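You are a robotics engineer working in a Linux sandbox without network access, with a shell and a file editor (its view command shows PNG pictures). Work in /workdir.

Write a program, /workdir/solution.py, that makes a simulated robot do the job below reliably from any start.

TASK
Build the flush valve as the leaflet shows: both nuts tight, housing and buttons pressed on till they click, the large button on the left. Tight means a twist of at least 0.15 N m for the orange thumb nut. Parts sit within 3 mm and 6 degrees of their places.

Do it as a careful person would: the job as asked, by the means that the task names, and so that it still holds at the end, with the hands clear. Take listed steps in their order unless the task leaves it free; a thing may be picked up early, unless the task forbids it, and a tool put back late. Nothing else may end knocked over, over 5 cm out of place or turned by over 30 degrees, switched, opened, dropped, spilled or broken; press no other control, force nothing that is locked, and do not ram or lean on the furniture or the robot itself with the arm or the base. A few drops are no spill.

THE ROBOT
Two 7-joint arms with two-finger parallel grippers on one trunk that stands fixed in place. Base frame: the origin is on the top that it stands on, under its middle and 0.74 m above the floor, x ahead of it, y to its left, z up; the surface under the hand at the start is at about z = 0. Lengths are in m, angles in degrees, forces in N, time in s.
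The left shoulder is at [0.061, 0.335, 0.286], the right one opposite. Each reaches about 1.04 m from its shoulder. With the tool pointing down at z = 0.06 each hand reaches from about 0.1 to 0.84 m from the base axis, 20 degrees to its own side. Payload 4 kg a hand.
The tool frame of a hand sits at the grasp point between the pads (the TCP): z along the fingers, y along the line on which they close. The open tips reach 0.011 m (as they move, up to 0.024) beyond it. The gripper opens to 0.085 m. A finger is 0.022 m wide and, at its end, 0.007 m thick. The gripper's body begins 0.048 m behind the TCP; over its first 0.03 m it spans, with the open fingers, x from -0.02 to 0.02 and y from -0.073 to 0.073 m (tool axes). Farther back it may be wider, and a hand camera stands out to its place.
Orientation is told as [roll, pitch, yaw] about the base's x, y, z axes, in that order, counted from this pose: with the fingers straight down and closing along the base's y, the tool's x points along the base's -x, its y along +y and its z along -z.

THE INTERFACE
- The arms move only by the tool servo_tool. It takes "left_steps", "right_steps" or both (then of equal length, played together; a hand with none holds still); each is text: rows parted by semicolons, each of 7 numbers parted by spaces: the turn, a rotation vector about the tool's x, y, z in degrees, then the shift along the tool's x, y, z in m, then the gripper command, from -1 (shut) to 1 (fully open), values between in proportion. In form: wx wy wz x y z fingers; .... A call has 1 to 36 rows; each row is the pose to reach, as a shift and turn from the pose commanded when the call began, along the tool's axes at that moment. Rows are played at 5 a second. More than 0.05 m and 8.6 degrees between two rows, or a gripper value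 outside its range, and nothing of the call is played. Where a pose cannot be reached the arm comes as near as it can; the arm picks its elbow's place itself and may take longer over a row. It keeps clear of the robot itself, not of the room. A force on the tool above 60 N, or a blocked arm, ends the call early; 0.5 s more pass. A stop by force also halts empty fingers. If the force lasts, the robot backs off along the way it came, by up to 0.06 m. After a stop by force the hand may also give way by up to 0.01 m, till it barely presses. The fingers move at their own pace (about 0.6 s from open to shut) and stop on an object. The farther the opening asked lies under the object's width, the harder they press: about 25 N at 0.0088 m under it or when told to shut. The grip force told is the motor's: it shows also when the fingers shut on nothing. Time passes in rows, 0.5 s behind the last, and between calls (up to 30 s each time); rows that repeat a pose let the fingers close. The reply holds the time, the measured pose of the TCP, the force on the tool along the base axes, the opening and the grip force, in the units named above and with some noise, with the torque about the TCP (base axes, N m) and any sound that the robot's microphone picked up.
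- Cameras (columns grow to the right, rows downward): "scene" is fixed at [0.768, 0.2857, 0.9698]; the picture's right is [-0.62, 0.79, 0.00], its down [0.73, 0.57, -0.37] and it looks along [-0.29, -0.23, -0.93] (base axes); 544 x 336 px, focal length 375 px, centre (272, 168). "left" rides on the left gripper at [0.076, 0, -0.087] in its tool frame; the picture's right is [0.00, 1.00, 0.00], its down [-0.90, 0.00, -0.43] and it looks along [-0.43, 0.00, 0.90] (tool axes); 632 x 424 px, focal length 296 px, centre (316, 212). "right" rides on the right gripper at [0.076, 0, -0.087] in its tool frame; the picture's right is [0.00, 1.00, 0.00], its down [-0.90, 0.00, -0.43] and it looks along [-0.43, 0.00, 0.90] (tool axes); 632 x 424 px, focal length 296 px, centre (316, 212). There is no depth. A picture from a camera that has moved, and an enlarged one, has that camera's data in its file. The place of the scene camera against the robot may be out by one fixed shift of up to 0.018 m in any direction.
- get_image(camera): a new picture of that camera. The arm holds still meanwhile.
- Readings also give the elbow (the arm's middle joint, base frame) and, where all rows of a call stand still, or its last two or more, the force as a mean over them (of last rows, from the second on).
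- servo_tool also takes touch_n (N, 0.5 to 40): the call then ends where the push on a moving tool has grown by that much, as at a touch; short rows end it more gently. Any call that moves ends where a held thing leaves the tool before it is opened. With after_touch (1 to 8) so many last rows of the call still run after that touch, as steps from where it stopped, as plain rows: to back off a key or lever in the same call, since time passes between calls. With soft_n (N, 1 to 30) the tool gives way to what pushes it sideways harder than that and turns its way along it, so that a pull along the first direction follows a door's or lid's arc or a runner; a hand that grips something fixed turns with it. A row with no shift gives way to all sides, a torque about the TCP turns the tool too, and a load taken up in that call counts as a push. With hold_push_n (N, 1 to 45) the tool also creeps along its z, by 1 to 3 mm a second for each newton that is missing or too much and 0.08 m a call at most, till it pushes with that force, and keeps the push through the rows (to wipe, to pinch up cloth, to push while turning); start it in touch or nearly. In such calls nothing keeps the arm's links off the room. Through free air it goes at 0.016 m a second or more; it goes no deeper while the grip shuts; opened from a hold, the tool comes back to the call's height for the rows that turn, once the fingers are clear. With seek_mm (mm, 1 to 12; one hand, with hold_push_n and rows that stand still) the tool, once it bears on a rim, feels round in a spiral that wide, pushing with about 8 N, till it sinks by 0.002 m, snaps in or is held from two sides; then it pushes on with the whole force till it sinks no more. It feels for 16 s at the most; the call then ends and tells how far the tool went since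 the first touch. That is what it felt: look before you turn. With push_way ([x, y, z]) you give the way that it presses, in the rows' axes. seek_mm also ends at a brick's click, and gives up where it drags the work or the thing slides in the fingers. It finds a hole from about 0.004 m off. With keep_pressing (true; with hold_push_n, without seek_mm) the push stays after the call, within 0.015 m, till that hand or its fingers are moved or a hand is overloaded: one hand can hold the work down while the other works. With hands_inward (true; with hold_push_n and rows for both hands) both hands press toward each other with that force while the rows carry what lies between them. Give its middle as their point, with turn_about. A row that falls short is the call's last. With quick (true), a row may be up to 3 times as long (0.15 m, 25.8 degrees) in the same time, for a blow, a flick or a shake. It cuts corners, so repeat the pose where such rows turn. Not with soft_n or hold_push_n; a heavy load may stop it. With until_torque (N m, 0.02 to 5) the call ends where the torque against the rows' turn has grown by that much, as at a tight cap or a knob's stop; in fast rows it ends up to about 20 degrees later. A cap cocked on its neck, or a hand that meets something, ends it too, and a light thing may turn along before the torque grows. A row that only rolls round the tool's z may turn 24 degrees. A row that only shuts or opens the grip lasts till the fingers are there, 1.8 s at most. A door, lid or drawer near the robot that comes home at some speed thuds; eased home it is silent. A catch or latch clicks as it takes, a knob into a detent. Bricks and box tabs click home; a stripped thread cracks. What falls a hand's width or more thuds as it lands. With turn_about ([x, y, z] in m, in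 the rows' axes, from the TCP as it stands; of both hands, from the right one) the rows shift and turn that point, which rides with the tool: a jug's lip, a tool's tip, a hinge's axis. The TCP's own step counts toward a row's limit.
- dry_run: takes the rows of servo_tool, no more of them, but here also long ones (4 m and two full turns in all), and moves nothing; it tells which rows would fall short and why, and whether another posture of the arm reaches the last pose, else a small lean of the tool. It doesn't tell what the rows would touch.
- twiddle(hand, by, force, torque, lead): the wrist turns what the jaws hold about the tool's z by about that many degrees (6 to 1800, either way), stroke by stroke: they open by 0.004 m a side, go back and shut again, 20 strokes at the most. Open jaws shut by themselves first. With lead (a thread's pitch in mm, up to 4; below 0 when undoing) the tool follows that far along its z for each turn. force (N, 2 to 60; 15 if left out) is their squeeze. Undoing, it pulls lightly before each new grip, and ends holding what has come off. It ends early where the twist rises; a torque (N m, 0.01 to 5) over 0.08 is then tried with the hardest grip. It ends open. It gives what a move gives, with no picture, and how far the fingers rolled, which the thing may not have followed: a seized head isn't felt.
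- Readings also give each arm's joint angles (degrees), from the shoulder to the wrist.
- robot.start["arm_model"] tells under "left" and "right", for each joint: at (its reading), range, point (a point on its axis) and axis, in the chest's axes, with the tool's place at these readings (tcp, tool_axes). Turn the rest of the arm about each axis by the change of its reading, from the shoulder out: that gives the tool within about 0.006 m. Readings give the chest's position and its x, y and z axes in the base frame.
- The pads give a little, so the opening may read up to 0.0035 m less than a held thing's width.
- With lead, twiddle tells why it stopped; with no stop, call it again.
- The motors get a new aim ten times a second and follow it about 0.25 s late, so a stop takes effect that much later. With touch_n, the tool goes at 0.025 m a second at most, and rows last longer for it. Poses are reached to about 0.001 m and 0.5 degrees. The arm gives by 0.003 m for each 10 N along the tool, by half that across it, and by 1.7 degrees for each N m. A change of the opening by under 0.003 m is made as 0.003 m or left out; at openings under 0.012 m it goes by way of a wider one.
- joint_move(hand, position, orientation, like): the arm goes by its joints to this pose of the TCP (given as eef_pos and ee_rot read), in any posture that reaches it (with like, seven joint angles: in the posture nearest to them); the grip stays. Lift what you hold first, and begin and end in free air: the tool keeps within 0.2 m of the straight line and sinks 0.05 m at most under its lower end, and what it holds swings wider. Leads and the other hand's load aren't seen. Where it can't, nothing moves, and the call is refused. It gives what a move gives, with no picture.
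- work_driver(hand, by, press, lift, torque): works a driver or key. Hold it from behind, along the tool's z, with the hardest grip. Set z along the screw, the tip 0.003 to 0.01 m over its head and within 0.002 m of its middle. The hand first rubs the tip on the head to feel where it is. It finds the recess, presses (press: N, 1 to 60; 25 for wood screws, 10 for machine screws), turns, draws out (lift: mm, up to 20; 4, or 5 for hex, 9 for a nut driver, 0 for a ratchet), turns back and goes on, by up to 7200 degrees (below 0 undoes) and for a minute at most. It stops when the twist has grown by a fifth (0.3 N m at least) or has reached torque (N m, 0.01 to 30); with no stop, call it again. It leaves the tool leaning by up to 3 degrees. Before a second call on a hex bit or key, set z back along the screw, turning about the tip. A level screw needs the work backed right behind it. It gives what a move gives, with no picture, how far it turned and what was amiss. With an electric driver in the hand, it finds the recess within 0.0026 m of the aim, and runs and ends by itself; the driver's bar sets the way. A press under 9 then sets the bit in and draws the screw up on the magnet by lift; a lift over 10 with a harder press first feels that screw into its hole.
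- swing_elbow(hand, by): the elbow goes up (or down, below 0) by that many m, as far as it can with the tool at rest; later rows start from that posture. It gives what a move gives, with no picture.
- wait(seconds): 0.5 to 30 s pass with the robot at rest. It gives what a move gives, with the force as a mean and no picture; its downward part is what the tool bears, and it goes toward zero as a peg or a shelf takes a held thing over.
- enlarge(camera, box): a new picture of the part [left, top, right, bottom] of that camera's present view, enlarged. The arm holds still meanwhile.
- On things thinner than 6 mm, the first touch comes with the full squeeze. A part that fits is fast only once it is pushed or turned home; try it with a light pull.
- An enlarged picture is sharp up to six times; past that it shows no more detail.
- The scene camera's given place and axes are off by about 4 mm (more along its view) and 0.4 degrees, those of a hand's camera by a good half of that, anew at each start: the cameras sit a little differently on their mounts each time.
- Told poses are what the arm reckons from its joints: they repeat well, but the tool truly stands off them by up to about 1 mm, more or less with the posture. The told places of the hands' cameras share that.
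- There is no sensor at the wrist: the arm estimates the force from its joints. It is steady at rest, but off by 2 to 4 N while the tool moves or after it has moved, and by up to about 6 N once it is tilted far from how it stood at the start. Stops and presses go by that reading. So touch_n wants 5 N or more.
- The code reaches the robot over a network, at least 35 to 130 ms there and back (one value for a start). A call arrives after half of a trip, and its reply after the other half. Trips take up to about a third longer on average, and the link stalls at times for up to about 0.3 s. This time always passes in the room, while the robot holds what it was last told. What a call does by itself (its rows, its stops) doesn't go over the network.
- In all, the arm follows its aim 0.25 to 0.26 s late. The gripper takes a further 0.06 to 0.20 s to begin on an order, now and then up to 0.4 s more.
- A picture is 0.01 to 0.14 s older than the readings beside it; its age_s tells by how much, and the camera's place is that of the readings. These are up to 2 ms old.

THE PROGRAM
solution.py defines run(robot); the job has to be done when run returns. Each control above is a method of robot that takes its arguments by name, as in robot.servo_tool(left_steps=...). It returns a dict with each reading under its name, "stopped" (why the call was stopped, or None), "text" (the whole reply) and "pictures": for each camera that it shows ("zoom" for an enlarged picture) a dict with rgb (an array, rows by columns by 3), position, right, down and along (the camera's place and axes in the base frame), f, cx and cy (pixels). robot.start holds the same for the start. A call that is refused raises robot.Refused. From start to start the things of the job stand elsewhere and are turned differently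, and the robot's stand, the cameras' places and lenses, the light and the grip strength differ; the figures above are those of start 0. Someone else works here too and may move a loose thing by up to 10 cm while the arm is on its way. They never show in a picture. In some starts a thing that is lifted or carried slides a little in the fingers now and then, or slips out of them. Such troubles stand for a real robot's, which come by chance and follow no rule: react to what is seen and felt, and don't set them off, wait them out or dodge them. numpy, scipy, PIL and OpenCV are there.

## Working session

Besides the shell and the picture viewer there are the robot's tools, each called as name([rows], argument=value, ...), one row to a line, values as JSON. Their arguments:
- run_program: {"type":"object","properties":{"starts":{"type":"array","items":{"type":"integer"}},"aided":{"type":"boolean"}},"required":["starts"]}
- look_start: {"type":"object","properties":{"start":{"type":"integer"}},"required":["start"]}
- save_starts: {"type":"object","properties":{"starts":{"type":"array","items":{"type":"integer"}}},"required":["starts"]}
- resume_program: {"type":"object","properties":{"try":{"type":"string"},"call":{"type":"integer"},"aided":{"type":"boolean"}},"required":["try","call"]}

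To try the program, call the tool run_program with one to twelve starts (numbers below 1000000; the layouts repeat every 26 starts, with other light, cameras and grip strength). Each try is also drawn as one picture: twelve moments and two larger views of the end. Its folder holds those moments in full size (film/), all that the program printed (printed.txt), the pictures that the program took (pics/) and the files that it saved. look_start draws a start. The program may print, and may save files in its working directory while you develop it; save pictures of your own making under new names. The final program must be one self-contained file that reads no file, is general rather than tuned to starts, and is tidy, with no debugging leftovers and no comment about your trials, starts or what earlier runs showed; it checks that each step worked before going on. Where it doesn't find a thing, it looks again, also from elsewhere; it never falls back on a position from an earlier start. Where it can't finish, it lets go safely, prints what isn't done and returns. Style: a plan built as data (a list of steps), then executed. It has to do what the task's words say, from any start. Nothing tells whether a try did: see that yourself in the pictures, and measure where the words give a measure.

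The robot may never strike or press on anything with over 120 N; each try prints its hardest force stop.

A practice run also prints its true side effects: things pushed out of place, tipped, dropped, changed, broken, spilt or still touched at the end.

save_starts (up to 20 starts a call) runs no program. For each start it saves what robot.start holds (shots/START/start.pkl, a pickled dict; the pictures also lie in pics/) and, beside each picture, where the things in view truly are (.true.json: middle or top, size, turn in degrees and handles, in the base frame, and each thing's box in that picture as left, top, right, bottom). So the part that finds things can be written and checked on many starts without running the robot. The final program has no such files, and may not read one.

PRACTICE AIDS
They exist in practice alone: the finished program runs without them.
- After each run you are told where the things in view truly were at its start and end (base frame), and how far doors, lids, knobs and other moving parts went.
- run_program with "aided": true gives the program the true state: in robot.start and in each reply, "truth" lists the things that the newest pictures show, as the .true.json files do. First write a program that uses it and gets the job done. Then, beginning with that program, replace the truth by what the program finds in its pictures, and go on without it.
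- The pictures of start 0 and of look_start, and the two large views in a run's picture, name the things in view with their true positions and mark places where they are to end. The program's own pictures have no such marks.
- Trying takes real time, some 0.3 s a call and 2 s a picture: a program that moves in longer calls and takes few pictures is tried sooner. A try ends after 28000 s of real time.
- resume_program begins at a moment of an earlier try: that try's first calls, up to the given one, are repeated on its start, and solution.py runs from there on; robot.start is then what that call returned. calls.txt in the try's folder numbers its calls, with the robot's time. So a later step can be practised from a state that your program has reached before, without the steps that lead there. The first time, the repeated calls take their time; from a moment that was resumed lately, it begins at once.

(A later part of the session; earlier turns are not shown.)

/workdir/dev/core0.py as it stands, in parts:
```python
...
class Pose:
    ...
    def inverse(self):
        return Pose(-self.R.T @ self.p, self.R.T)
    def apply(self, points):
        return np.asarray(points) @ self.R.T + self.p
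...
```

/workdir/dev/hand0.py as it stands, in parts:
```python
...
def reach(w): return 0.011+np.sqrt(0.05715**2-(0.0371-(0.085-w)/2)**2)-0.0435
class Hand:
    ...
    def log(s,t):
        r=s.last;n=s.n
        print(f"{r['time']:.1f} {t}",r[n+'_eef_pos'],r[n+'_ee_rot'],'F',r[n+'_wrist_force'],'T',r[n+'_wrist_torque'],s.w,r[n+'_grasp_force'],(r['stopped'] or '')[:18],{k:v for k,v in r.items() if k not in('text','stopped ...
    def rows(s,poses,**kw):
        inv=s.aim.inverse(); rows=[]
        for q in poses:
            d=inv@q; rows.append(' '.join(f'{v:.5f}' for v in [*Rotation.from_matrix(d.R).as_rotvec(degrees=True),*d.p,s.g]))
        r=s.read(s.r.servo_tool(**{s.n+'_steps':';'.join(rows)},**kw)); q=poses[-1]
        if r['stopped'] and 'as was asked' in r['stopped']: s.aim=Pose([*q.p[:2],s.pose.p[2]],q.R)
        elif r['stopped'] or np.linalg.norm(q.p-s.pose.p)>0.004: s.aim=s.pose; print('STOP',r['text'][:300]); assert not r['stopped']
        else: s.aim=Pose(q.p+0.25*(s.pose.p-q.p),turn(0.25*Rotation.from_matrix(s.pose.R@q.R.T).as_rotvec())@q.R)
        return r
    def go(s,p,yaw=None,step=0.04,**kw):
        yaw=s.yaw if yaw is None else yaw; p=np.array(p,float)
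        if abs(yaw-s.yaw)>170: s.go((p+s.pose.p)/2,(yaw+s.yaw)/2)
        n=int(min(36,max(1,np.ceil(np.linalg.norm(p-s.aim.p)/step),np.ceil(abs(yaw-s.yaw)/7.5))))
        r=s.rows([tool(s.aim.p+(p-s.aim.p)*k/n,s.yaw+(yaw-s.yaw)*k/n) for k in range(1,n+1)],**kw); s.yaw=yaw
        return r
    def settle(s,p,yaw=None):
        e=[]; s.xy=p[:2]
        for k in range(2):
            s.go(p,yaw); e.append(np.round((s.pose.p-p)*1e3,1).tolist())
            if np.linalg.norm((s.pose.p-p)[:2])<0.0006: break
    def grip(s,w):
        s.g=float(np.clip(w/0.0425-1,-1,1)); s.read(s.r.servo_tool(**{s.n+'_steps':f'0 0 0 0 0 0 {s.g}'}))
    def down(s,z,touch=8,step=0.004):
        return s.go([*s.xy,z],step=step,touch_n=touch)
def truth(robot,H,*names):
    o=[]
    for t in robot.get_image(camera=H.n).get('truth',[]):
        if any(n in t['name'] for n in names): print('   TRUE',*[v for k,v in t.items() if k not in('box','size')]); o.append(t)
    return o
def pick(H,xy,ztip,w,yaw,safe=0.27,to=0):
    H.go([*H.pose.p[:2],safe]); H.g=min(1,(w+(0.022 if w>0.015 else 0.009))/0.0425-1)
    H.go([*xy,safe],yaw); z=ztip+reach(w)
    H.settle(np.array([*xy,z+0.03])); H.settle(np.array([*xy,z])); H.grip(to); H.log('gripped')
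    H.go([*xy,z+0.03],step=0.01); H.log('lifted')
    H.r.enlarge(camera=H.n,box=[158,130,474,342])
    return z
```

resume_program(try="015_start1", call=190, aided=true)

```text
start 1: the program ran to its end; ended at 683 s after 16 calls; force stops 0; side effects: none; picture: runs/016_start1/film.png
truly, at the start (base frame, m): red valve seal middle [0.545, -0.18, 0.022], turned 90.0 degrees; grey overflow tube middle [0.375, -0.18, 0.085], turned 90.0 degrees; large blue float middle [0.46, -0.18, 0.025], turned 90.0 degrees; small green float middle [0.55, 0.105, 0.022], turned 90.0 degrees; yellow guide bridge middle [0.505, -0.297, 0.022], turned 180.0 degrees; black top bridge middle [0.505, 0.24, 0.03], turned 180.0 degrees; white spacer sleeve middle [0.375, -0.26, 0.04], turned 90.0 degrees; white spacer sleeve middle [0.375, -0.325, 0.04], turned 90.0 degrees; orange thumb nut middle [0.475, 0.1, 0.018], turned 90.0 degrees; orange thumb nut middle [0.475, 0.162, 0.018], turned 90.0 degrees; white button housing middle [0.38, 0.115, 0.024], turned 90.0 degrees; large chrome button middle [0.375, 0.193, 0.021], turned 90.0 degrees; small chrome button middle [0.375, 0.251, 0.021], turned 90.0 degrees; valve seat middle [0.46, -0.035, 0.099], turned 90.0 degrees; flush valve kit board middle [0.46, -0.035, 0.012], turned 90.0 degrees; valve leaflet middle [0.178, 0.03, 0.133], turned 86.0 degrees
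truly, at the end (base frame, m): red valve seal middle [0.46, -0.035, 0.054], turned 138.0 degrees; grey overflow tube middle [0.46, -0.035, 0.114], turned 45.0 degrees; large blue float middle [0.461, -0.035, 0.076], turned 90.0 degrees; small green float middle [0.461, -0.034, 0.118], turned 0.0 degrees; yellow guide bridge middle [0.461, -0.035, 0.102], turned -90.0 degrees; black top bridge middle [0.46, -0.035, 0.178], turned 90.0 degrees; white spacer sleeve middle [0.46, 0.021, 0.136], turned 90.0 degrees; white spacer sleeve middle [0.461, -0.091, 0.136], turned 91.0 degrees; orange thumb nut middle [0.46, 0.021, 0.182], turned 41.0 degrees; orange thumb nut middle [0.46, -0.091, 0.182], turned -92.0 degrees; white button housing middle [0.38, 0.115, 0.024], turned 90.0 degrees; large chrome button middle [0.375, 0.193, 0.021], turned 90.0 degrees; small chrome button middle [0.375, 0.251, 0.021], turned 90.0 degrees; valve seat middle [0.46, -0.035, 0.099], turned 90.0 degrees; flush valve kit board middle [0.46, -0.035, 0.012], turned 90.0 degrees; valve leaflet middle [0.178, 0.03, 0.133], turned 86.0 degrees
[ 0.4603 -0.0912  0.2014] [0.2, 0.0, 141.9] [0.4, -0.17, 0.17] -10.5 ['time: 591.9', 'fingers rolled: 209.0', 'strokes: 4', 'stopped: the twist at the wrist rose to the torque asked for']
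   TRUE orange thumb nut [0.46, 0.021, 0.184] 32.0 0 [0.176, 0.192]
   TRUE orange thumb nut [0.461, -0.091, 0.182] -84.0 0 [0.174, 0.19]
   TRUE valve seat [0.46, -0.035, 0.099] 90.0 0 [0.01, 0.188]
[ 0.4603 -0.0914  0.2013] [0.0, 0.0, 137.7] [0.29, -0.04, 0.06] -6.9 ['time: 603.5', 'fingers rolled: 2.0', 'strokes: 2', 'stopped: the twist at the wrist rose to the torque asked for']
   TRUE orange thumb nut [0.46, 0.021, 0.184] 32.0 0 [0.176, 0.192]
   TRUE orange thumb nut [0.461, -0.091, 0.182] -87.0 0 [0.174, 0.19]
   TRUE valve seat [0.46, -0.035, 0.099] 90.0 0 [0.01, 0.188]
[ 0.4604 -0.0915  0.2013] [0.0, 0.0, 132.9] [0.06, -0.1, 0.16] -2.6 ['time: 614.7', 'fingers rolled: 2.0', 'strokes: 2', 'stopped: the twist at the wrist rose to the torque asked for']
   TRUE orange thumb nut [0.46, 0.021, 0.184] 32.0 0 [0.176, 0.192]
   TRUE orange thumb nut [0.461, -0.091, 0.182] -92.0 0 [0.174, 0.19]
   TRUE valve seat [0.46, -0.035, 0.099] 90.0 0 [0.01, 0.188]
yaw 132.9
[0.4599 0.021  0.1999] [0.0, -0.3, -2.5] [0.37, 0.02, 0.13] 122.6 ['time: 675.4', 'fingers rolled: 682.0', 'strokes: 6', 'stopped: the twist at the wrist rose to the torque asked for']
   TRUE orange thumb nut [0.46, 0.021, 0.182] 41.0 0 [0.174, 0.19]
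   TRUE orange thumb nut [0.46, -0.091, 0.182] -92.0 0 [0.174, 0.19]
   TRUE valve seat [0.46, -0.035, 0.099] 90.0 0 [0.01, 0.188]
yaw -2.5
```

```bash
cd /workdir; tail -1 runs/016_start1/calls.txt
```

```text
206 682.7 s servo_tool
```

```bash
cd /workdir; cat > dev/t2.py <<'E'
def extra(r): return [l[:150] for l in r['text'].split('\n') if not l.startswith(('left','right_','chest'))]
def run(robot):
    L=Hand(robot,'left'); y=-0.035; S=(0.46,y)
    def push(xy,zentry,off,name,w,zend):
        L.go([*L.pose.p[:2],0.26]); L.go([*xy,0.26],90); L.settle(np.array([*xy,zentry+0.003+off])); truth(robot,L,name)
        for t in (6,12,20,30):
            r=L.down(zend+off,t,0.002); L.log(f'down {t} foot {L.pose.p[2]-off:.4f}'); print(extra(r))
            if 'click' in r['text']: break
        truth(robot,L,name)
        L.grip(w+0.008); L.go([*xy,0.25]); truth(robot,L,name)
    z=pick(L,(0.38,y+.15),0.026,0.046,90); off=z-0.010
    push(S,0.190,off,'housing',0.046,0.165)
    for by,dy,w,n in ((.228,-.0127,.024,'large chrome'),(.286,.016,.017,'small chrome')):
        z=pick(L,(0.375,y+by),0.022,w,90); off=z-0.010
        push((0.46,y+dy),0.204,off,n,w,0.185)
    robot.enlarge(camera='left',box=[158,100,474,312])
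E
cat dev/core0.py dev/hand0.py dev/t2.py > solution.py
```

```text
(no output)
```

resume_program(try="013_start1", call=147, aided=true)

```text
start 1: the program ran to its end; ended at 265 s after 61 calls; force stops 0; side effects: none; picture: runs/017_start1/film.png
truly, at the start (base frame, m): red valve seal middle [0.545, -0.18, 0.022], turned 90.0 degrees; grey overflow tube middle [0.375, -0.18, 0.085], turned 90.0 degrees; large blue float middle [0.46, -0.18, 0.025], turned 90.0 degrees; small green float middle [0.55, 0.105, 0.022], turned 90.0 degrees; yellow guide bridge middle [0.505, -0.297, 0.022], turned 180.0 degrees; black top bridge middle [0.505, 0.24, 0.03], turned 180.0 degrees; white spacer sleeve middle [0.375, -0.26, 0.04], turned 90.0 degrees; white spacer sleeve middle [0.375, -0.325, 0.04], turned 90.0 degrees; orange thumb nut middle [0.475, 0.1, 0.018], turned 90.0 degrees; orange thumb nut middle [0.475, 0.162, 0.018], turned 90.0 degrees; white button housing middle [0.38, 0.115, 0.024], turned 90.0 degrees; large chrome button middle [0.375, 0.193, 0.021], turned 90.0 degrees; small chrome button middle [0.375, 0.251, 0.021], turned 90.0 degrees; valve seat middle [0.46, -0.035, 0.099], turned 90.0 degrees; flush valve kit board middle [0.46, -0.035, 0.012], turned 90.0 degrees; valve leaflet middle [0.178, 0.03, 0.133], turned 86.0 degrees
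truly, at the end (base frame, m): red valve seal middle [0.46, -0.035, 0.054], turned 137.0 degrees; large blue float middle [0.461, -0.035, 0.076], turned 90.0 degrees; small green float middle [0.46, -0.034, 0.118], turned 0.0 degrees; yellow guide bridge middle [0.461, -0.035, 0.102], turned -90.0 degrees; black top bridge middle [0.461, -0.036, 0.178], turned 90.0 degrees; white spacer sleeve middle [0.461, -0.092, 0.136], turned 90.0 degrees; orange thumb nut middle [0.475, 0.1, 0.018], turned 90.0 degrees; orange thumb nut middle [0.475, 0.162, 0.018], turned 90.0 degrees; white button housing middle [0.461, -0.036, 0.188], turned 90.0 degrees; large chrome button middle [0.461, -0.049, 0.206], turned 89.0 degrees; small chrome button middle [0.461, -0.02, 0.206], turned 90.0 degrees; valve seat middle [0.46, -0.035, 0.099], turned 90.0 degrees; flush valve kit board middle [0.46, -0.035, 0.012], turned 90.0 degrees; valve leaflet middle [0.178, 0.03, 0.133], turned 86.0 degrees; teal work t-shirt middle [0.239, -0.494, 0.046], its own corners (two of the hem, then the upper outer ends) [[0.196, -0.592, 0.002], [0.214, -0.56, 0.001], [0.279, -0.59, 0.031], [0.264, -0.59, 0.004]], the middle of its top edge [0.261, -0.435, 0.079], 12% lying open; bathroom cleaner spray middle [0.387, -0.772, 0.25], turned -8.0 degrees
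sp_force: 0.1
left_joint angles: [18.8, 45.8, -52.1, 68.1, 34.2, 81.8, 23.3]
left_elbow: [0.345, 0.2411, 0.5829]
rig
   TRUE large chrome button [0.46, -0.049, 0.206] 90.0 0 [0.195, 0.217]
249.5 gripped [0.3748, 0.2512, 0.0474] [-0.1, -0.3, 90.0] F [-0.6, -1.0, 2.3] T [0.18, -0.04, -0.05] 0.0167 29.5  {}
250.7 lifted [0.3747, 0.2515, 0.0776] [-0.1, -0.3, 90.1] F [0.4, -1.1, 1.1] T [0.13, 0.03, 0.04] 0.0167 29.8  {}
   TRUE small chrome button [0.46, -0.019, 0.218] 90.0 0 [0.207, 0.229]
257.8 down 6 foot 0.1958 [0.4604, -0.0187, 0.2324] [0.1, -0.1, 89.9] F [-0.5, -0.1, 1.3] T [0.1, -0.25, 0.09] 0.0167 29.5 stopped in row 9 ( {'heard': 'snap'}
['time: 257.8', 'heard: snap', "stopped in row 9 (left hand): the force on the tool changed by as much as was asked; the commanded pose now lies on the row's line, as far along as th"]
259.6 down 12 foot 0.1957 [0.4605, -0.0189, 0.2323] [0.0, -0.1, 89.9] F [-0.6, -0.4, 3.2] T [0.16, -0.18, 0.12] 0.0167 30.4 stopped in row 6 ( {}
['time: 259.6', "stopped in row 6 (left hand): the force on the tool changed by as much as was asked; the commanded pose now lies on the row's line, as far along as th"]
STOP time: 261.3
left_eef_pos: [0.4605, -0.0191, 0.2322]
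left_ee_rot: [-0.2, 0.0, 89.9]
left_wrist_force: [-3.0, 3.3, 21.3]
left_wrist_torque: [0.28, -0.03, 0.11]
left_grip_width: 0.0167
left_grasp_force: 30.1
left_joint angles: [14.9, 43.0, -52.4, 73.1, 33.5, 79.2, 24.7]
left_elbow: [0.3362, 0.2649, 0.5
261.3 down 20 foot 0.1956 [0.4605, -0.0191, 0.2322] [-0.2, 0.0, 89.9] F [-3.0, 3.3, 21.3] T [0.28, -0.03, 0.11] 0.0167 30.1  {}
['time: 261.3']
STOP time: 263.1
left_eef_pos: [0.4606, -0.0197, 0.2267]
left_ee_rot: [-0.4, 0.5, 89.9]
left_wrist_force: [-1.7, 2.7, 28.4]
left_wrist_torque: [0.29, 0.15, 0.14]
left_grip_width: 0.0167
left_grasp_force: 29.6
left_joint angles: [14.6, 43.1, -52.3, 74.2, 33.6, 77.7, 24.4]
left_elbow: [0.3359, 0.2662, 0.59
263.1 down 30 foot 0.1901 [0.4606, -0.0197, 0.2267] [-0.4, 0.5, 89.9] F [-1.7, 2.7, 28.4] T [0.29, 0.15, 0.14] 0.0167 29.6  {}
['time: 263.1']
   TRUE small chrome button [0.461, -0.02, 0.206] 90.0 0 [0.195, 0.217]
STOP time: 265.2
left_eef_pos: [0.4593, -0.0181, 0.2338]
left_ee_rot: [0.9, -0.3, 89.9]
left_wrist_force: [2.2, -0.6, 1.3]
left_wrist_torque: [0.02, 0.28, -0.02]
left_grip_width: 0.0255
left_grasp_force: 0.1
left_joint angles: [15.1, 43.3, -52.1, 72.0, 32.7, 80.5, 25.3]
left_elbow: [0.337, 0.2632, 0.5951
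   TRUE small chrome button [0.461, -0.02, 0.206] 90.0 0 [0.195, 0.217]
```

```bash
cd /workdir; D=$(ls -d runs/* | tail -1); echo $D; cut -c1-220 $D/printed.txt | sed "s/'//g; s/, /,/g" | head -22
```

```text
runs/017_start1
201.9 gripped [0.3795,0.1149,0.048] [0.1,0.1,89.9] F [1.6,-2.5,2.5] T [0.27,0.23,0.0] 0.046 29.4  {}
203.3 lifted [0.3797,0.1151,0.0787] [0.0,0.2,89.9] F [1.7,-0.7,1.5] T [0.2,0.12,-0.03] 0.046 29.9  {}
   TRUE white button housing [0.46,-0.036,0.206] 90.0 0 [0.192,0.22]
212.3 down 6 foot 0.1754 [0.4602,-0.035,0.2133] [0.1,0.1,89.9] F [-0.5,-0.2,4.9] T [0.14,-0.04,0.14] 0.046 29.8 stopped in row 11  {}
[time: 212.3,"stopped in row 11 (left hand): the force on the tool changed by as much as was asked; the commanded pose now lies on the rows line,as far along as t"]
214.1 down 12 foot 0.1743 [0.4598,-0.0351,0.2122] [-0.1,0.2,89.9] F [-0.2,-0.4,4.0] T [0.18,-0.05,0.16] 0.046 30.0 stopped in row 6 ( {heard: snap}
[time: 214.1,heard: snap,"stopped in row 6 (left hand): the force on the tool changed by as much as was asked; the commanded pose now lies on the rows line,as far along as th"]
STOP time: 215.6
left_eef_pos: [0.4599,-0.0354,0.2121]
left_ee_rot: [-0.3,0.2,89.9]
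left_wrist_force: [-1.0,0.7,17.0]
left_wrist_torque: [0.33,0.12,0.17]
left_grip_width: 0.046
left_grasp_force: 30.0
left_joint angles: [16.2,45.9,-53.6,73.1,36.4,77.9,21.9]
left_elbow: [0.349,0.2539,0.582]
215.6 down 20 foot 0.1742 [0.4599,-0.0354,0.2121] [-0.3,0.2,89.9] F [-1.0,0.7,17.0] T [0.33,0.12,0.17] 0.046 30.0  {}
[time: 215.6]
STOP time: 217.2
left_eef_pos: [0.4603,-0.0357,0.212]
left_ee_rot: [-0.1,0.1,90.1]
left_wrist_force: [-3.0,4.9,30.9]
```

```bash
cd /workdir; cat > dev/t3.py <<'E'
SPEC={'blue':(0.054,0.014,135),'tube':(0.029,0.034,180),'yellow':(0.044,0.0085,180),'sleeve':(0.018,0.022,90),'green':(0.044,0.012,180),'black':(0.044,0.0245,180),'nut':(0.027,0.012,180),'housing':(0.046,0.012,90),'large chrome':(0.024,0.011,90),'small chrome':(0.017,0.011,90)}
def run(robot):
    L=Hand(robot,'left');R=Hand(robot,'right'); T={}
    def upd(r,tag,held=None):
        for t in r.get('truth',[]):
            if 'size' not in t: continue
            n=t['name']; c=np.array(t['centre'])
            if held and held in n and tag!='start': continue
            old=T.setdefault(n,[])
            if not old or (tag=='start' and all(np.linalg.norm(c-o['centre'])>.002 for o in old)): old.append(t); continue
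            o=min(old,key=lambda o:np.linalg.norm(c-o['centre']))
            if np.linalg.norm(c-o['centre'])>.0025: print('MOVED',tag,r.get('time'),n,o['centre'],o['yaw'],'->',t['centre'],t['yaw'],t['tilt']); o.update(t)
        return r.get('truth',[])
    upd(robot.start,'start')
    k=int(robot.start['left_eef_pos'][2]*1e4)%2
    seat=np.array(T['valve seat'][0]['centre'])
    for H,names in ((R,(('blue','sleeve'),('tube','yellow'))[k]),(L,(('black','large chrome'),('nut','housing'))[k])):
        O=L if H is R else R
        O.go([0.45,0.42 if O is L else -0.42,0.33],180)
        for name in names:
            w,dz,yaw=SPEC[name]
            get=lambda:[v for n,v in T.items() if name in n][0][0]
            t=get(); H.go([*t['centre'][:2],0.28],yaw); upd(robot.get_image(camera=H.n),'hover')
            t=get(); H.g=min(1,(w+.022)/.0425-1); z=t['foot_top_z'][1]-dz+reach(w); xy=t['centre'][:2]
            H.go([*xy,z+0.05]); upd(robot.get_image(camera=H.n),'near')
            if get()['centre'][:2]!=xy: H.go([*xy,0.28]); continue
            H.go([*xy,z],step=0.02,touch_n=15); H.grip(0); w0=H.w; rel0=H.pose.inverse().apply(t['centre'])
            def chk(tag):
                for u in upd(robot.get_image(camera=H.n),tag,name):
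                    if name in u['name'] and (np.linalg.norm(u['centre']-H.pose.p)<0.1 or len(T[u['name']])==1):
                        d=(H.pose.inverse().apply(u['centre'])-rel0)*1e3
                        if np.linalg.norm(d)>1.6 or u['tilt']>1 or abs(H.w-w0)>.0006: print('SLIP',name,tag,H.last['time'],np.round(d,1),u['tilt'],u['centre'],w0,H.w,H.last.get('heard'))
                        return
                print('GONE',name,tag,H.w,H.last.get('heard'))
            H.go([*xy,0.36 if name=='tube' else 0.28]); chk('lift')
            H.go([*seat[:2],H.aim.p[2]],135); chk('carry')
            H.go([*xy,H.aim.p[2]],yaw); H.go([*xy,z+0.03]); chk('back'); H.go([*xy,z],touch_n=12); H.grip(w+0.01); H.go([*xy,0.28])
    upd(robot.get_image(camera='scene'),'end')
E
cat dev/core0.py dev/hand0.py dev/t3.py | sed "s/print('STOP',r\['text'\]\[:300\])/print('STOP',r['stopped'])/" > solution.py
```

```text
(no output)
```

run_program(starts=[28,29,30,32,35,37], aided=true)

```text
start 28: the program ran to its end; ended at 98 s after 69 calls; force stops 0; side effects: none; picture: runs/018_start28/film.png
truly, at the start (base frame, m): red valve seal middle [0.545, -0.18, 0.022], turned 90.0 degrees; grey overflow tube middle [0.375, -0.18, 0.085], turned 90.0 degrees; large blue float middle [0.46, -0.18, 0.025], turned 90.0 degrees; small green float middle [0.55, 0.105, 0.022], turned 90.0 degrees; yellow guide bridge middle [0.505, -0.297, 0.022], turned 180.0 degrees; black top bridge middle [0.505, 0.24, 0.03], turned 180.0 degrees; white spacer sleeve middle [0.375, -0.26, 0.04], turned 90.0 degrees; white spacer sleeve middle [0.375, -0.325, 0.04], turned 90.0 degrees; orange thumb nut middle [0.475, 0.1, 0.018], turned 90.0 degrees; orange thumb nut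 middle [0.475, 0.162, 0.018], turned 90.0 degrees; white button housing middle [0.38, 0.115, 0.024], turned 90.0 degrees; large chrome button middle [0.375, 0.193, 0.021], turned 90.0 degrees; small chrome button middle [0.375, 0.251, 0.021], turned 90.0 degrees; valve seat middle [0.46, -0.035, 0.099], turned 90.0 degrees; flush valve kit board middle [0.46, -0.035, 0.012], turned 90.0 degrees; valve leaflet middle [0.194, -0.033, 0.133], turned 88.0 degrees
truly, at the end (base frame, m): red valve seal middle [0.545, -0.18, 0.022], turned 90.0 degrees; grey overflow tube middle [0.375, -0.18, 0.085], turned 90.0 degrees; large blue float middle [0.459, -0.18, 0.025], turned 90.0 degrees; small green float middle [0.55, 0.105, 0.022], turned 90.0 degrees; yellow guide bridge middle [0.505, -0.297, 0.022], turned 180.0 degrees; black top bridge middle [0.505, 0.24, 0.03], turned -180.0 degrees; white spacer sleeve middle [0.375, -0.26, 0.04], turned 90.0 degrees; white spacer sleeve middle [0.375, -0.325, 0.04], turned 90.0 degrees; orange thumb nut middle [0.475, 0.1, 0.018], turned 90.0 degrees; orange thumb nut middle [0.475, 0.162, 0.018], turned 90.0 degrees; white button housing middle [0.38, 0.115, 0.024], turned 90.0 degrees; large chrome button middle [0.375, 0.193, 0.021], turned 90.0 degrees; small chrome button middle [0.375, 0.251, 0.021], turned 90.0 degrees; valve leaflet middle [0.194, -0.033, 0.133], turned 88.0 degrees; valve seat middle [0.46, -0.035, 0.099], turned 90.0 degrees; orange towel middle [0.258, 0.419, 0.023], its own corners [[0.282, 0.464, 0.003], [0.149, 0.535, 0.011], [0.145, 0.469, 0.025], [0.395, 0.408, 0.003]], 26% lying open

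start 29: the program ran to its end; ended at 99 s after 69 calls; force stops 0; side effects: none; picture: runs/018_start29/film.png
truly, at the start (base frame, m): red valve seal middle [0.545, -0.18, 0.022], turned 90.0 degrees; grey overflow tube middle [0.375, -0.18, 0.085], turned 90.0 degrees; large blue float middle [0.46, -0.18, 0.025], turned 90.0 degrees; small green float middle [0.55, 0.105, 0.022], turned 90.0 degrees; yellow guide bridge middle [0.505, -0.297, 0.022], turned 180.0 degrees; black top bridge middle [0.505, 0.24, 0.03], turned 180.0 degrees; white spacer sleeve middle [0.375, -0.26, 0.04], turned 90.0 degrees; white spacer sleeve middle [0.375, -0.325, 0.04], turned 90.0 degrees; orange thumb nut middle [0.475, 0.1, 0.018], turned 90.0 degrees; orange thumb nut middle [0.475, 0.162, 0.018], turned 90.0 degrees; white button housing middle [0.38, 0.115, 0.024], turned 90.0 degrees; large chrome button middle [0.375, 0.193, 0.021], turned 90.0 degrees; small chrome button middle [0.375, 0.251, 0.021], turned 90.0 degrees; valve seat middle [0.46, -0.035, 0.099], turned 90.0 degrees; flush valve kit board middle [0.46, -0.035, 0.012], turned 90.0 degrees; valve leaflet middle [0.179, -0.043, 0.133], turned 95.0 degrees
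truly, at the end (base frame, m): red valve seal middle [0.545, -0.18, 0.022], turned 90.0 degrees; grey overflow tube middle [0.375, -0.181, 0.085], turned 90.0 degrees; large blue float middle [0.46, -0.18, 0.025], turned 90.0 degrees; small green float middle [0.55, 0.105, 0.022], turned 90.0 degrees; yellow guide bridge middle [0.505, -0.298, 0.022], turned -180.0 degrees; black top bridge middle [0.505, 0.24, 0.03], turned 180.0 degrees; white spacer sleeve middle [0.375, -0.26, 0.04], turned 90.0 degrees; white spacer sleeve middle [0.375, -0.325, 0.04], turned 90.0 degrees; orange thumb nut middle [0.474, 0.1, 0.018], turned 90.0 degrees; orange thumb nut middle [0.475, 0.162, 0.018], turned 90.0 degrees; white button housing middle [0.379, 0.115, 0.024], turned 90.0 degrees; large chrome button middle [0.375, 0.193, 0.021], turned 90.0 degrees; small chrome button middle [0.375, 0.251, 0.021], turned 90.0 degrees; valve seat middle [0.46, -0.035, 0.099], turned 90.0 degrees; valve leaflet middle [0.179, -0.043, 0.133], turned 95.0 degrees; flush valve kit board middle [0.46, -0.035, 0.012], turned 90.0 degrees
SLIP nut carry 67.7 [ 0.8 -0.3 -1.6] 1 [0.46, -0.035, 0.261] 0.0272 0.0272 None

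start 30: the program ran to its end; ended at 81 s after 58 calls; force stops 0; side effects: none; picture: runs/018_start30/film.png
truly, at the start (base frame, m): red valve seal middle [0.545, -0.08, 0.022], turned 90.0 degrees; grey overflow tube middle [0.375, -0.08, 0.085], turned 90.0 degrees; large blue float middle [0.46, -0.08, 0.025], turned 90.0 degrees; small green float middle [0.55, 0.205, 0.022], turned 90.0 degrees; yellow guide bridge middle [0.505, -0.197, 0.022], turned 180.0 degrees; black top bridge middle [0.505, 0.34, 0.03], turned 180.0 degrees; white spacer sleeve middle [0.375, -0.16, 0.04], turned 90.0 degrees; white spacer sleeve middle [0.375, -0.225, 0.04], turned 90.0 degrees; orange thumb nut middle [0.475, 0.2, 0.018], turned 90.0 degrees; orange thumb nut middle [0.475, 0.262, 0.018], turned 90.0 degrees; white button housing middle [0.38, 0.215, 0.024], turned 90.0 degrees; large chrome button middle [0.375, 0.293, 0.021], turned 90.0 degrees; small chrome button middle [0.375, 0.351, 0.021], turned 90.0 degrees; valve leaflet middle [0.167, -0.023, 0.133], turned 92.0 degrees; valve seat middle [0.46, 0.065, 0.099], turned 90.0 degrees; flush valve kit board middle [0.46, 0.065, 0.012], turned 90.0 degrees
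truly, at the end (base frame, m): red valve seal middle [0.545, -0.08, 0.022], turned 90.0 degrees; grey overflow tube middle [0.375, -0.08, 0.085], turned 90.0 degrees; large blue float middle [0.465, -0.136, 0.025], turned 88.0 degrees; small green float middle [0.55, 0.205, 0.022], turned 90.0 degrees; yellow guide bridge middle [0.505, -0.197, 0.022], turned 180.0 degrees; black top bridge middle [0.505, 0.34, 0.03], turned 180.0 degrees; white spacer sleeve middle [0.376, -0.16, 0.04], turned 90.0 degrees; white spacer sleeve middle [0.375, -0.225, 0.04], turned 90.0 degrees; orange thumb nut middle [0.475, 0.2, 0.018], turned 90.0 degrees; orange thumb nut middle [0.475, 0.262, 0.018], turned 90.0 degrees; white button housing middle [0.38, 0.215, 0.024], turned 90.0 degrees; large chrome button middle [0.374, 0.293, 0.021], turned 98.0 degrees; small chrome button middle [0.375, 0.351, 0.021], turned 90.0 degrees; bathroom cleaner spray middle [0.387, -0.672, 0.25], turned -8.0 degrees; sanitiser spray middle [0.258, -0.681, 0.25], turned -5.0 degrees; valve seat middle [0.46, 0.065, 0.099], turned 90.0 degrees
MOVED near None large blue float [0.46, -0.08, 0.025] 90.0 -> [0.461, -0.092, 0.025] 90.0 0
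MOVED hover None large blue float [0.461, -0.092, 0.025] 90.0 -> [0.465, -0.136, 0.025] 88.0 0
SLIP large chrome carry 72.4 [-0.6  1.3 -1.2] 0 [0.459, 0.065, 0.257] 0.024 0.0235 None

start 32: the program ran to its end; ended at 97 s after 69 calls; force stops 0; side effects: none; picture: runs/018_start32/film.png
truly, at the start (base frame, m): red valve seal middle [0.545, -0.18, 0.022], turned 90.0 degrees; grey overflow tube middle [0.375, -0.18, 0.085], turned 90.0 degrees; large blue float middle [0.46, -0.18, 0.025], turned 90.0 degrees; small green float middle [0.55, 0.105, 0.022], turned 90.0 degrees; yellow guide bridge middle [0.505, -0.297, 0.022], turned 180.0 degrees; black top bridge middle [0.505, 0.24, 0.03], turned 180.0 degrees; white spacer sleeve middle [0.375, -0.26, 0.04], turned 90.0 degrees; white spacer sleeve middle [0.375, -0.325, 0.04], turned 90.0 degrees; orange thumb nut middle [0.475, 0.1, 0.018], turned 90.0 degrees; orange thumb nut middle [0.475, 0.162, 0.018], turned 90.0 degrees; white button housing middle [0.38, 0.115, 0.024], turned 90.0 degrees; large chrome button middle [0.375, 0.193, 0.021], turned 90.0 degrees; small chrome button middle [0.375, 0.251, 0.021], turned 90.0 degrees; valve seat middle [0.46, -0.035, 0.099], turned 90.0 degrees; flush valve kit board middle [0.46, -0.035, 0.012], turned 90.0 degrees; valve leaflet middle [0.174, 0.035, 0.133], turned 90.0 degrees
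truly, at the end (base frame, m): red valve seal middle [0.545, -0.18, 0.022], turned 90.0 degrees; grey overflow tube middle [0.375, -0.18, 0.085], turned 90.0 degrees; large blue float middle [0.461, -0.18, 0.025], turned 90.0 degrees; small green float middle [0.55, 0.105, 0.022], turned 90.0 degrees; yellow guide bridge middle [0.505, -0.297, 0.022], turned 180.0 degrees; black top bridge middle [0.505, 0.241, 0.03], turned -180.0 degrees; white spacer sleeve middle [0.367, -0.281, 0.026], turned -166.0 degrees; white spacer sleeve middle [0.375, -0.325, 0.04], turned 90.0 degrees; orange thumb nut middle [0.475, 0.1, 0.018], turned 90.0 degrees; orange thumb nut middle [0.475, 0.162, 0.018], turned 90.0 degrees; white button housing middle [0.38, 0.115, 0.024], turned 90.0 degrees; large chrome button middle [0.376, 0.193, 0.021], turned 90.0 degrees; small chrome button middle [0.375, 0.251, 0.021], turned 90.0 degrees; valve leaflet middle [0.174, 0.035, 0.133], turned 90.0 degrees; valve seat middle [0.46, -0.035, 0.099], turned 90.0 degrees; orange towel middle [0.258, 0.419, 0.023], its own corners [[0.282, 0.464, 0.003], [0.149, 0.535, 0.011], [0.145, 0.469, 0.025], [0.395, 0.408, 0.003]], 26% lying open
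MOVED hover None white spacer sleeve [0.375, -0.26, 0.04] 90.0 -> [0.367, -0.281, 0.026] -166.0 105
SLIP large chrome carry 88.5 [ 0.6 -1.2 -0.9] 0 [0.461, -0.035, 0.256] 0.024 0.024 None

start 35: the program crashed; ended at 39 s after 26 calls; force stops 0; side effects: none; picture: runs/018_start35/film.png
truly, at the start (base frame, m): red valve seal middle [0.545, -0.08, 0.022], turned 90.0 degrees; grey overflow tube middle [0.375, -0.08, 0.085], turned 90.0 degrees; large blue float middle [0.46, -0.08, 0.025], turned 90.0 degrees; small green float middle [0.55, 0.205, 0.022], turned 90.0 degrees; yellow guide bridge middle [0.505, -0.197, 0.022], turned 180.0 degrees; black top bridge middle [0.505, 0.34, 0.03], turned -180.0 degrees; white spacer sleeve middle [0.375, -0.16, 0.04], turned 90.0 degrees; white spacer sleeve middle [0.375, -0.225, 0.04], turned 90.0 degrees; orange thumb nut middle [0.475, 0.2, 0.018], turned 90.0 degrees; orange thumb nut middle [0.475, 0.262, 0.018], turned 90.0 degrees; white button housing middle [0.38, 0.215, 0.024], turned 90.0 degrees; large chrome button middle [0.375, 0.293, 0.021], turned 90.0 degrees; small chrome button middle [0.375, 0.351, 0.021], turned 90.0 degrees; valve seat middle [0.46, 0.065, 0.099], turned 90.0 degrees; flush valve kit board middle [0.46, 0.065, 0.012], turned 90.0 degrees; orange towel middle [0.258, 0.52, 0.023], its own corners [[0.282, 0.564, 0.003], [0.149, 0.635, 0.011], [0.145, 0.569, 0.025], [0.395, 0.508, 0.003]], 26% lying open
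truly, at the end (base frame, m): red valve seal middle [0.545, -0.08, 0.022], turned 90.0 degrees; grey overflow tube middle [0.375, -0.08, 0.085], turned 90.0 degrees; large blue float middle [0.46, -0.08, 0.025], turned 90.0 degrees; small green float middle [0.55, 0.205, 0.022], turned 90.0 degrees; yellow guide bridge middle [0.503, -0.194, 0.022], turned -178.0 degrees; black top bridge middle [0.505, 0.34, 0.03], turned -180.0 degrees; white spacer sleeve middle [0.375, -0.16, 0.04], turned 90.0 degrees; white spacer sleeve middle [0.375, -0.225, 0.04], turned 90.0 degrees; orange thumb nut middle [0.475, 0.2, 0.018], turned 90.0 degrees; orange thumb nut middle [0.475, 0.262, 0.018], turned 90.0 degrees; white button housing middle [0.38, 0.215, 0.024], turned 90.0 degrees; large chrome button middle [0.375, 0.293, 0.021], turned 90.0 degrees; small chrome button middle [0.375, 0.351, 0.021], turned 90.0 degrees; valve seat middle [0.46, 0.065, 0.099], turned 90.0 degrees; flush valve kit board middle [0.46, 0.065, 0.012], turned 90.0 degrees; orange towel middle [0.258, 0.52, 0.023], its own corners [[0.282, 0.564, 0.003], [0.149, 0.635, 0.011], [0.145, 0.569, 0.025], [0.395, 0.508, 0.003]], 26% lying open
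STOP stopped in row 6 (right hand): the held thing left the tool; the commanded pose is now the measured one
Traceback (most recent call last):
  File "solution.py", line 121, in run
    H.go([*xy,0.36 if name=='tube' else 0.28]); chk('lift')
    ~~~~^^^^^^^^^^^^^^^^^^^^^^^^^^^^^^^^^^^^^^
  File "solution.py", line 64, in go
    r=s.rows([tool(s.aim.p+(p-s.aim.p)*k/n,s.yaw+(yaw-s.yaw)*k/n) for k in range(1,n+1)],**kw); s.yaw=yaw
  File "solution.py", line 57, in rows
    elif r['stopped'] or np.linalg.norm(q.p-s.pose.p)>0.004: s.aim=s.pose; print('STOP',r['stopped']); assert not r['stopped']
                                                                                                              ^^^^^^^^^^^^^^^^
AssertionError

start 37: the program ran to its end; ended at 95 s after 69 calls; force stops 0; side effects: none; picture: runs/018_start37/film.png
truly, at the start (base frame, m): red valve seal middle [0.545, -0.18, 0.022], turned 90.0 degrees; grey overflow tube middle [0.375, -0.18, 0.085], turned 90.0 degrees; large blue float middle [0.46, -0.18, 0.025], turned 90.0 degrees; small green float middle [0.55, 0.105, 0.022], turned 90.0 degrees; yellow guide bridge middle [0.505, -0.297, 0.022], turned 180.0 degrees; black top bridge middle [0.505, 0.24, 0.03], turned -180.0 degrees; white spacer sleeve middle [0.375, -0.26, 0.04], turned 90.0 degrees; white spacer sleeve middle [0.375, -0.325, 0.04], turned 90.0 degrees; orange thumb nut middle [0.475, 0.1, 0.018], turned 90.0 degrees; orange thumb nut middle [0.475, 0.162, 0.018], turned 90.0 degrees; white button housing middle [0.38, 0.115, 0.024], turned 90.0 degrees; large chrome button middle [0.375, 0.193, 0.021], turned 90.0 degrees; small chrome button middle [0.375, 0.251, 0.021], turned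 90.0 degrees; valve seat middle [0.46, -0.035, 0.099], turned 90.0 degrees; flush valve kit board middle [0.46, -0.035, 0.012], turned 90.0 degrees; valve leaflet middle [0.196, -0.011, 0.133], turned 89.0 degrees
truly, at the end (base frame, m): red valve seal middle [0.545, -0.18, 0.022], turned 90.0 degrees; grey overflow tube middle [0.375, -0.179, 0.085], turned 90.0 degrees; large blue float middle [0.46, -0.18, 0.025], turned 90.0 degrees; small green float middle [0.55, 0.105, 0.022], turned 90.0 degrees; yellow guide bridge middle [0.505, -0.297, 0.022], turned 180.0 degrees; black top bridge middle [0.505, 0.24, 0.03], turned -180.0 degrees; white spacer sleeve middle [0.375, -0.26, 0.04], turned 90.0 degrees; white spacer sleeve middle [0.375, -0.325, 0.04], turned 90.0 degrees; orange thumb nut middle [0.475, 0.101, 0.018], turned 90.0 degrees; orange thumb nut middle [0.475, 0.162, 0.018], turned 90.0 degrees; white button housing middle [0.379, 0.115, 0.024], turned 90.0 degrees; large chrome button middle [0.375, 0.193, 0.021], turned 90.0 degrees; small chrome button middle [0.375, 0.251, 0.021], turned 90.0 degrees; valve leaflet middle [0.196, -0.011, 0.133], turned 89.0 degrees; valve seat middle [0.46, -0.035, 0.099], turned 90.0 degrees; flush valve kit board middle [0.46, -0.035, 0.012], turned 90.0 degrees
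SLIP nut lift 63.0 [-0.1  0.5 -1. ] 2 [0.474, 0.1, 0.262] 0.0272 0.0272 None
SLIP nut carry 64.8 [-0.3 -0.3 -0.2] 2 [0.46, -0.035, 0.26] 0.0272 0.0272 None
SLIP nut back 68.5 [ 0.  -0.9 -0.3] 2 [0.475, 0.1, 0.048] 0.0272 0.0272 None
```

```bash
cd /workdir; for D in $(ls -d runs/* | tail -6); do echo $D; cut -c1-220 $D/printed.txt | sed "s/'//g; s/, /,/g" | head -22; done
```

```text
runs/018_start28
runs/018_start29
SLIP nut carry 67.7 [ 0.8 -0.3 -1.6] 1 [0.46,-0.035,0.261] 0.0272 0.0272 None
runs/018_start30
MOVED near None large blue float [0.46,-0.08,0.025] 90.0 -> [0.461,-0.092,0.025] 90.0 0
MOVED hover None large blue float [0.461,-0.092,0.025] 90.0 -> [0.465,-0.136,0.025] 88.0 0
SLIP large chrome carry 72.4 [-0.6  1.3 -1.2] 0 [0.459,0.065,0.257] 0.024 0.0235 None
runs/018_start32
MOVED hover None white spacer sleeve [0.375,-0.26,0.04] 90.0 -> [0.367,-0.281,0.026] -166.0 105
SLIP large chrome carry 88.5 [ 0.6 -1.2 -0.9] 0 [0.461,-0.035,0.256] 0.024 0.024 None
runs/018_start35
STOP stopped in row 6 (right hand): the held thing left the tool; the commanded pose is now the measured one
Traceback (most recent call last):
  File "solution.py",line 121,in run
    H.go([*xy,0.36 if name==tube else 0.28]); chk(lift)
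    ~~~~^^^^^^^^^^^^^^^^^^^^^^^^^^^^^^^^^^^^^^
  File "solution.py",line 64,in go
    r=s.rows([tool(s.aim.p+(p-s.aim.p)*k/n,s.yaw+(yaw-s.yaw)*k/n) for k in range(1,n+1)],**kw); s.yaw=yaw
  File "solution.py",line 57,in rows
    elif r[stopped] or np.linalg.norm(q.p-s.pose.p)>0.004: s.aim=s.pose; print(STOP,r[stopped]); assert not r[stopped]
                                                                                                              ^^^^^^^^^^^^^^^^
AssertionError
runs/018_start37
SLIP nut lift 63.0 [-0.1  0.5 -1. ] 2 [0.474,0.1,0.262] 0.0272 0.0272 None
SLIP nut carry 64.8 [-0.3 -0.3 -0.2] 2 [0.46,-0.035,0.26] 0.0272 0.0272 None
SLIP nut back 68.5 [ 0.  -0.9 -0.3] 2 [0.475,0.1,0.048] 0.0272 0.0272 None
```

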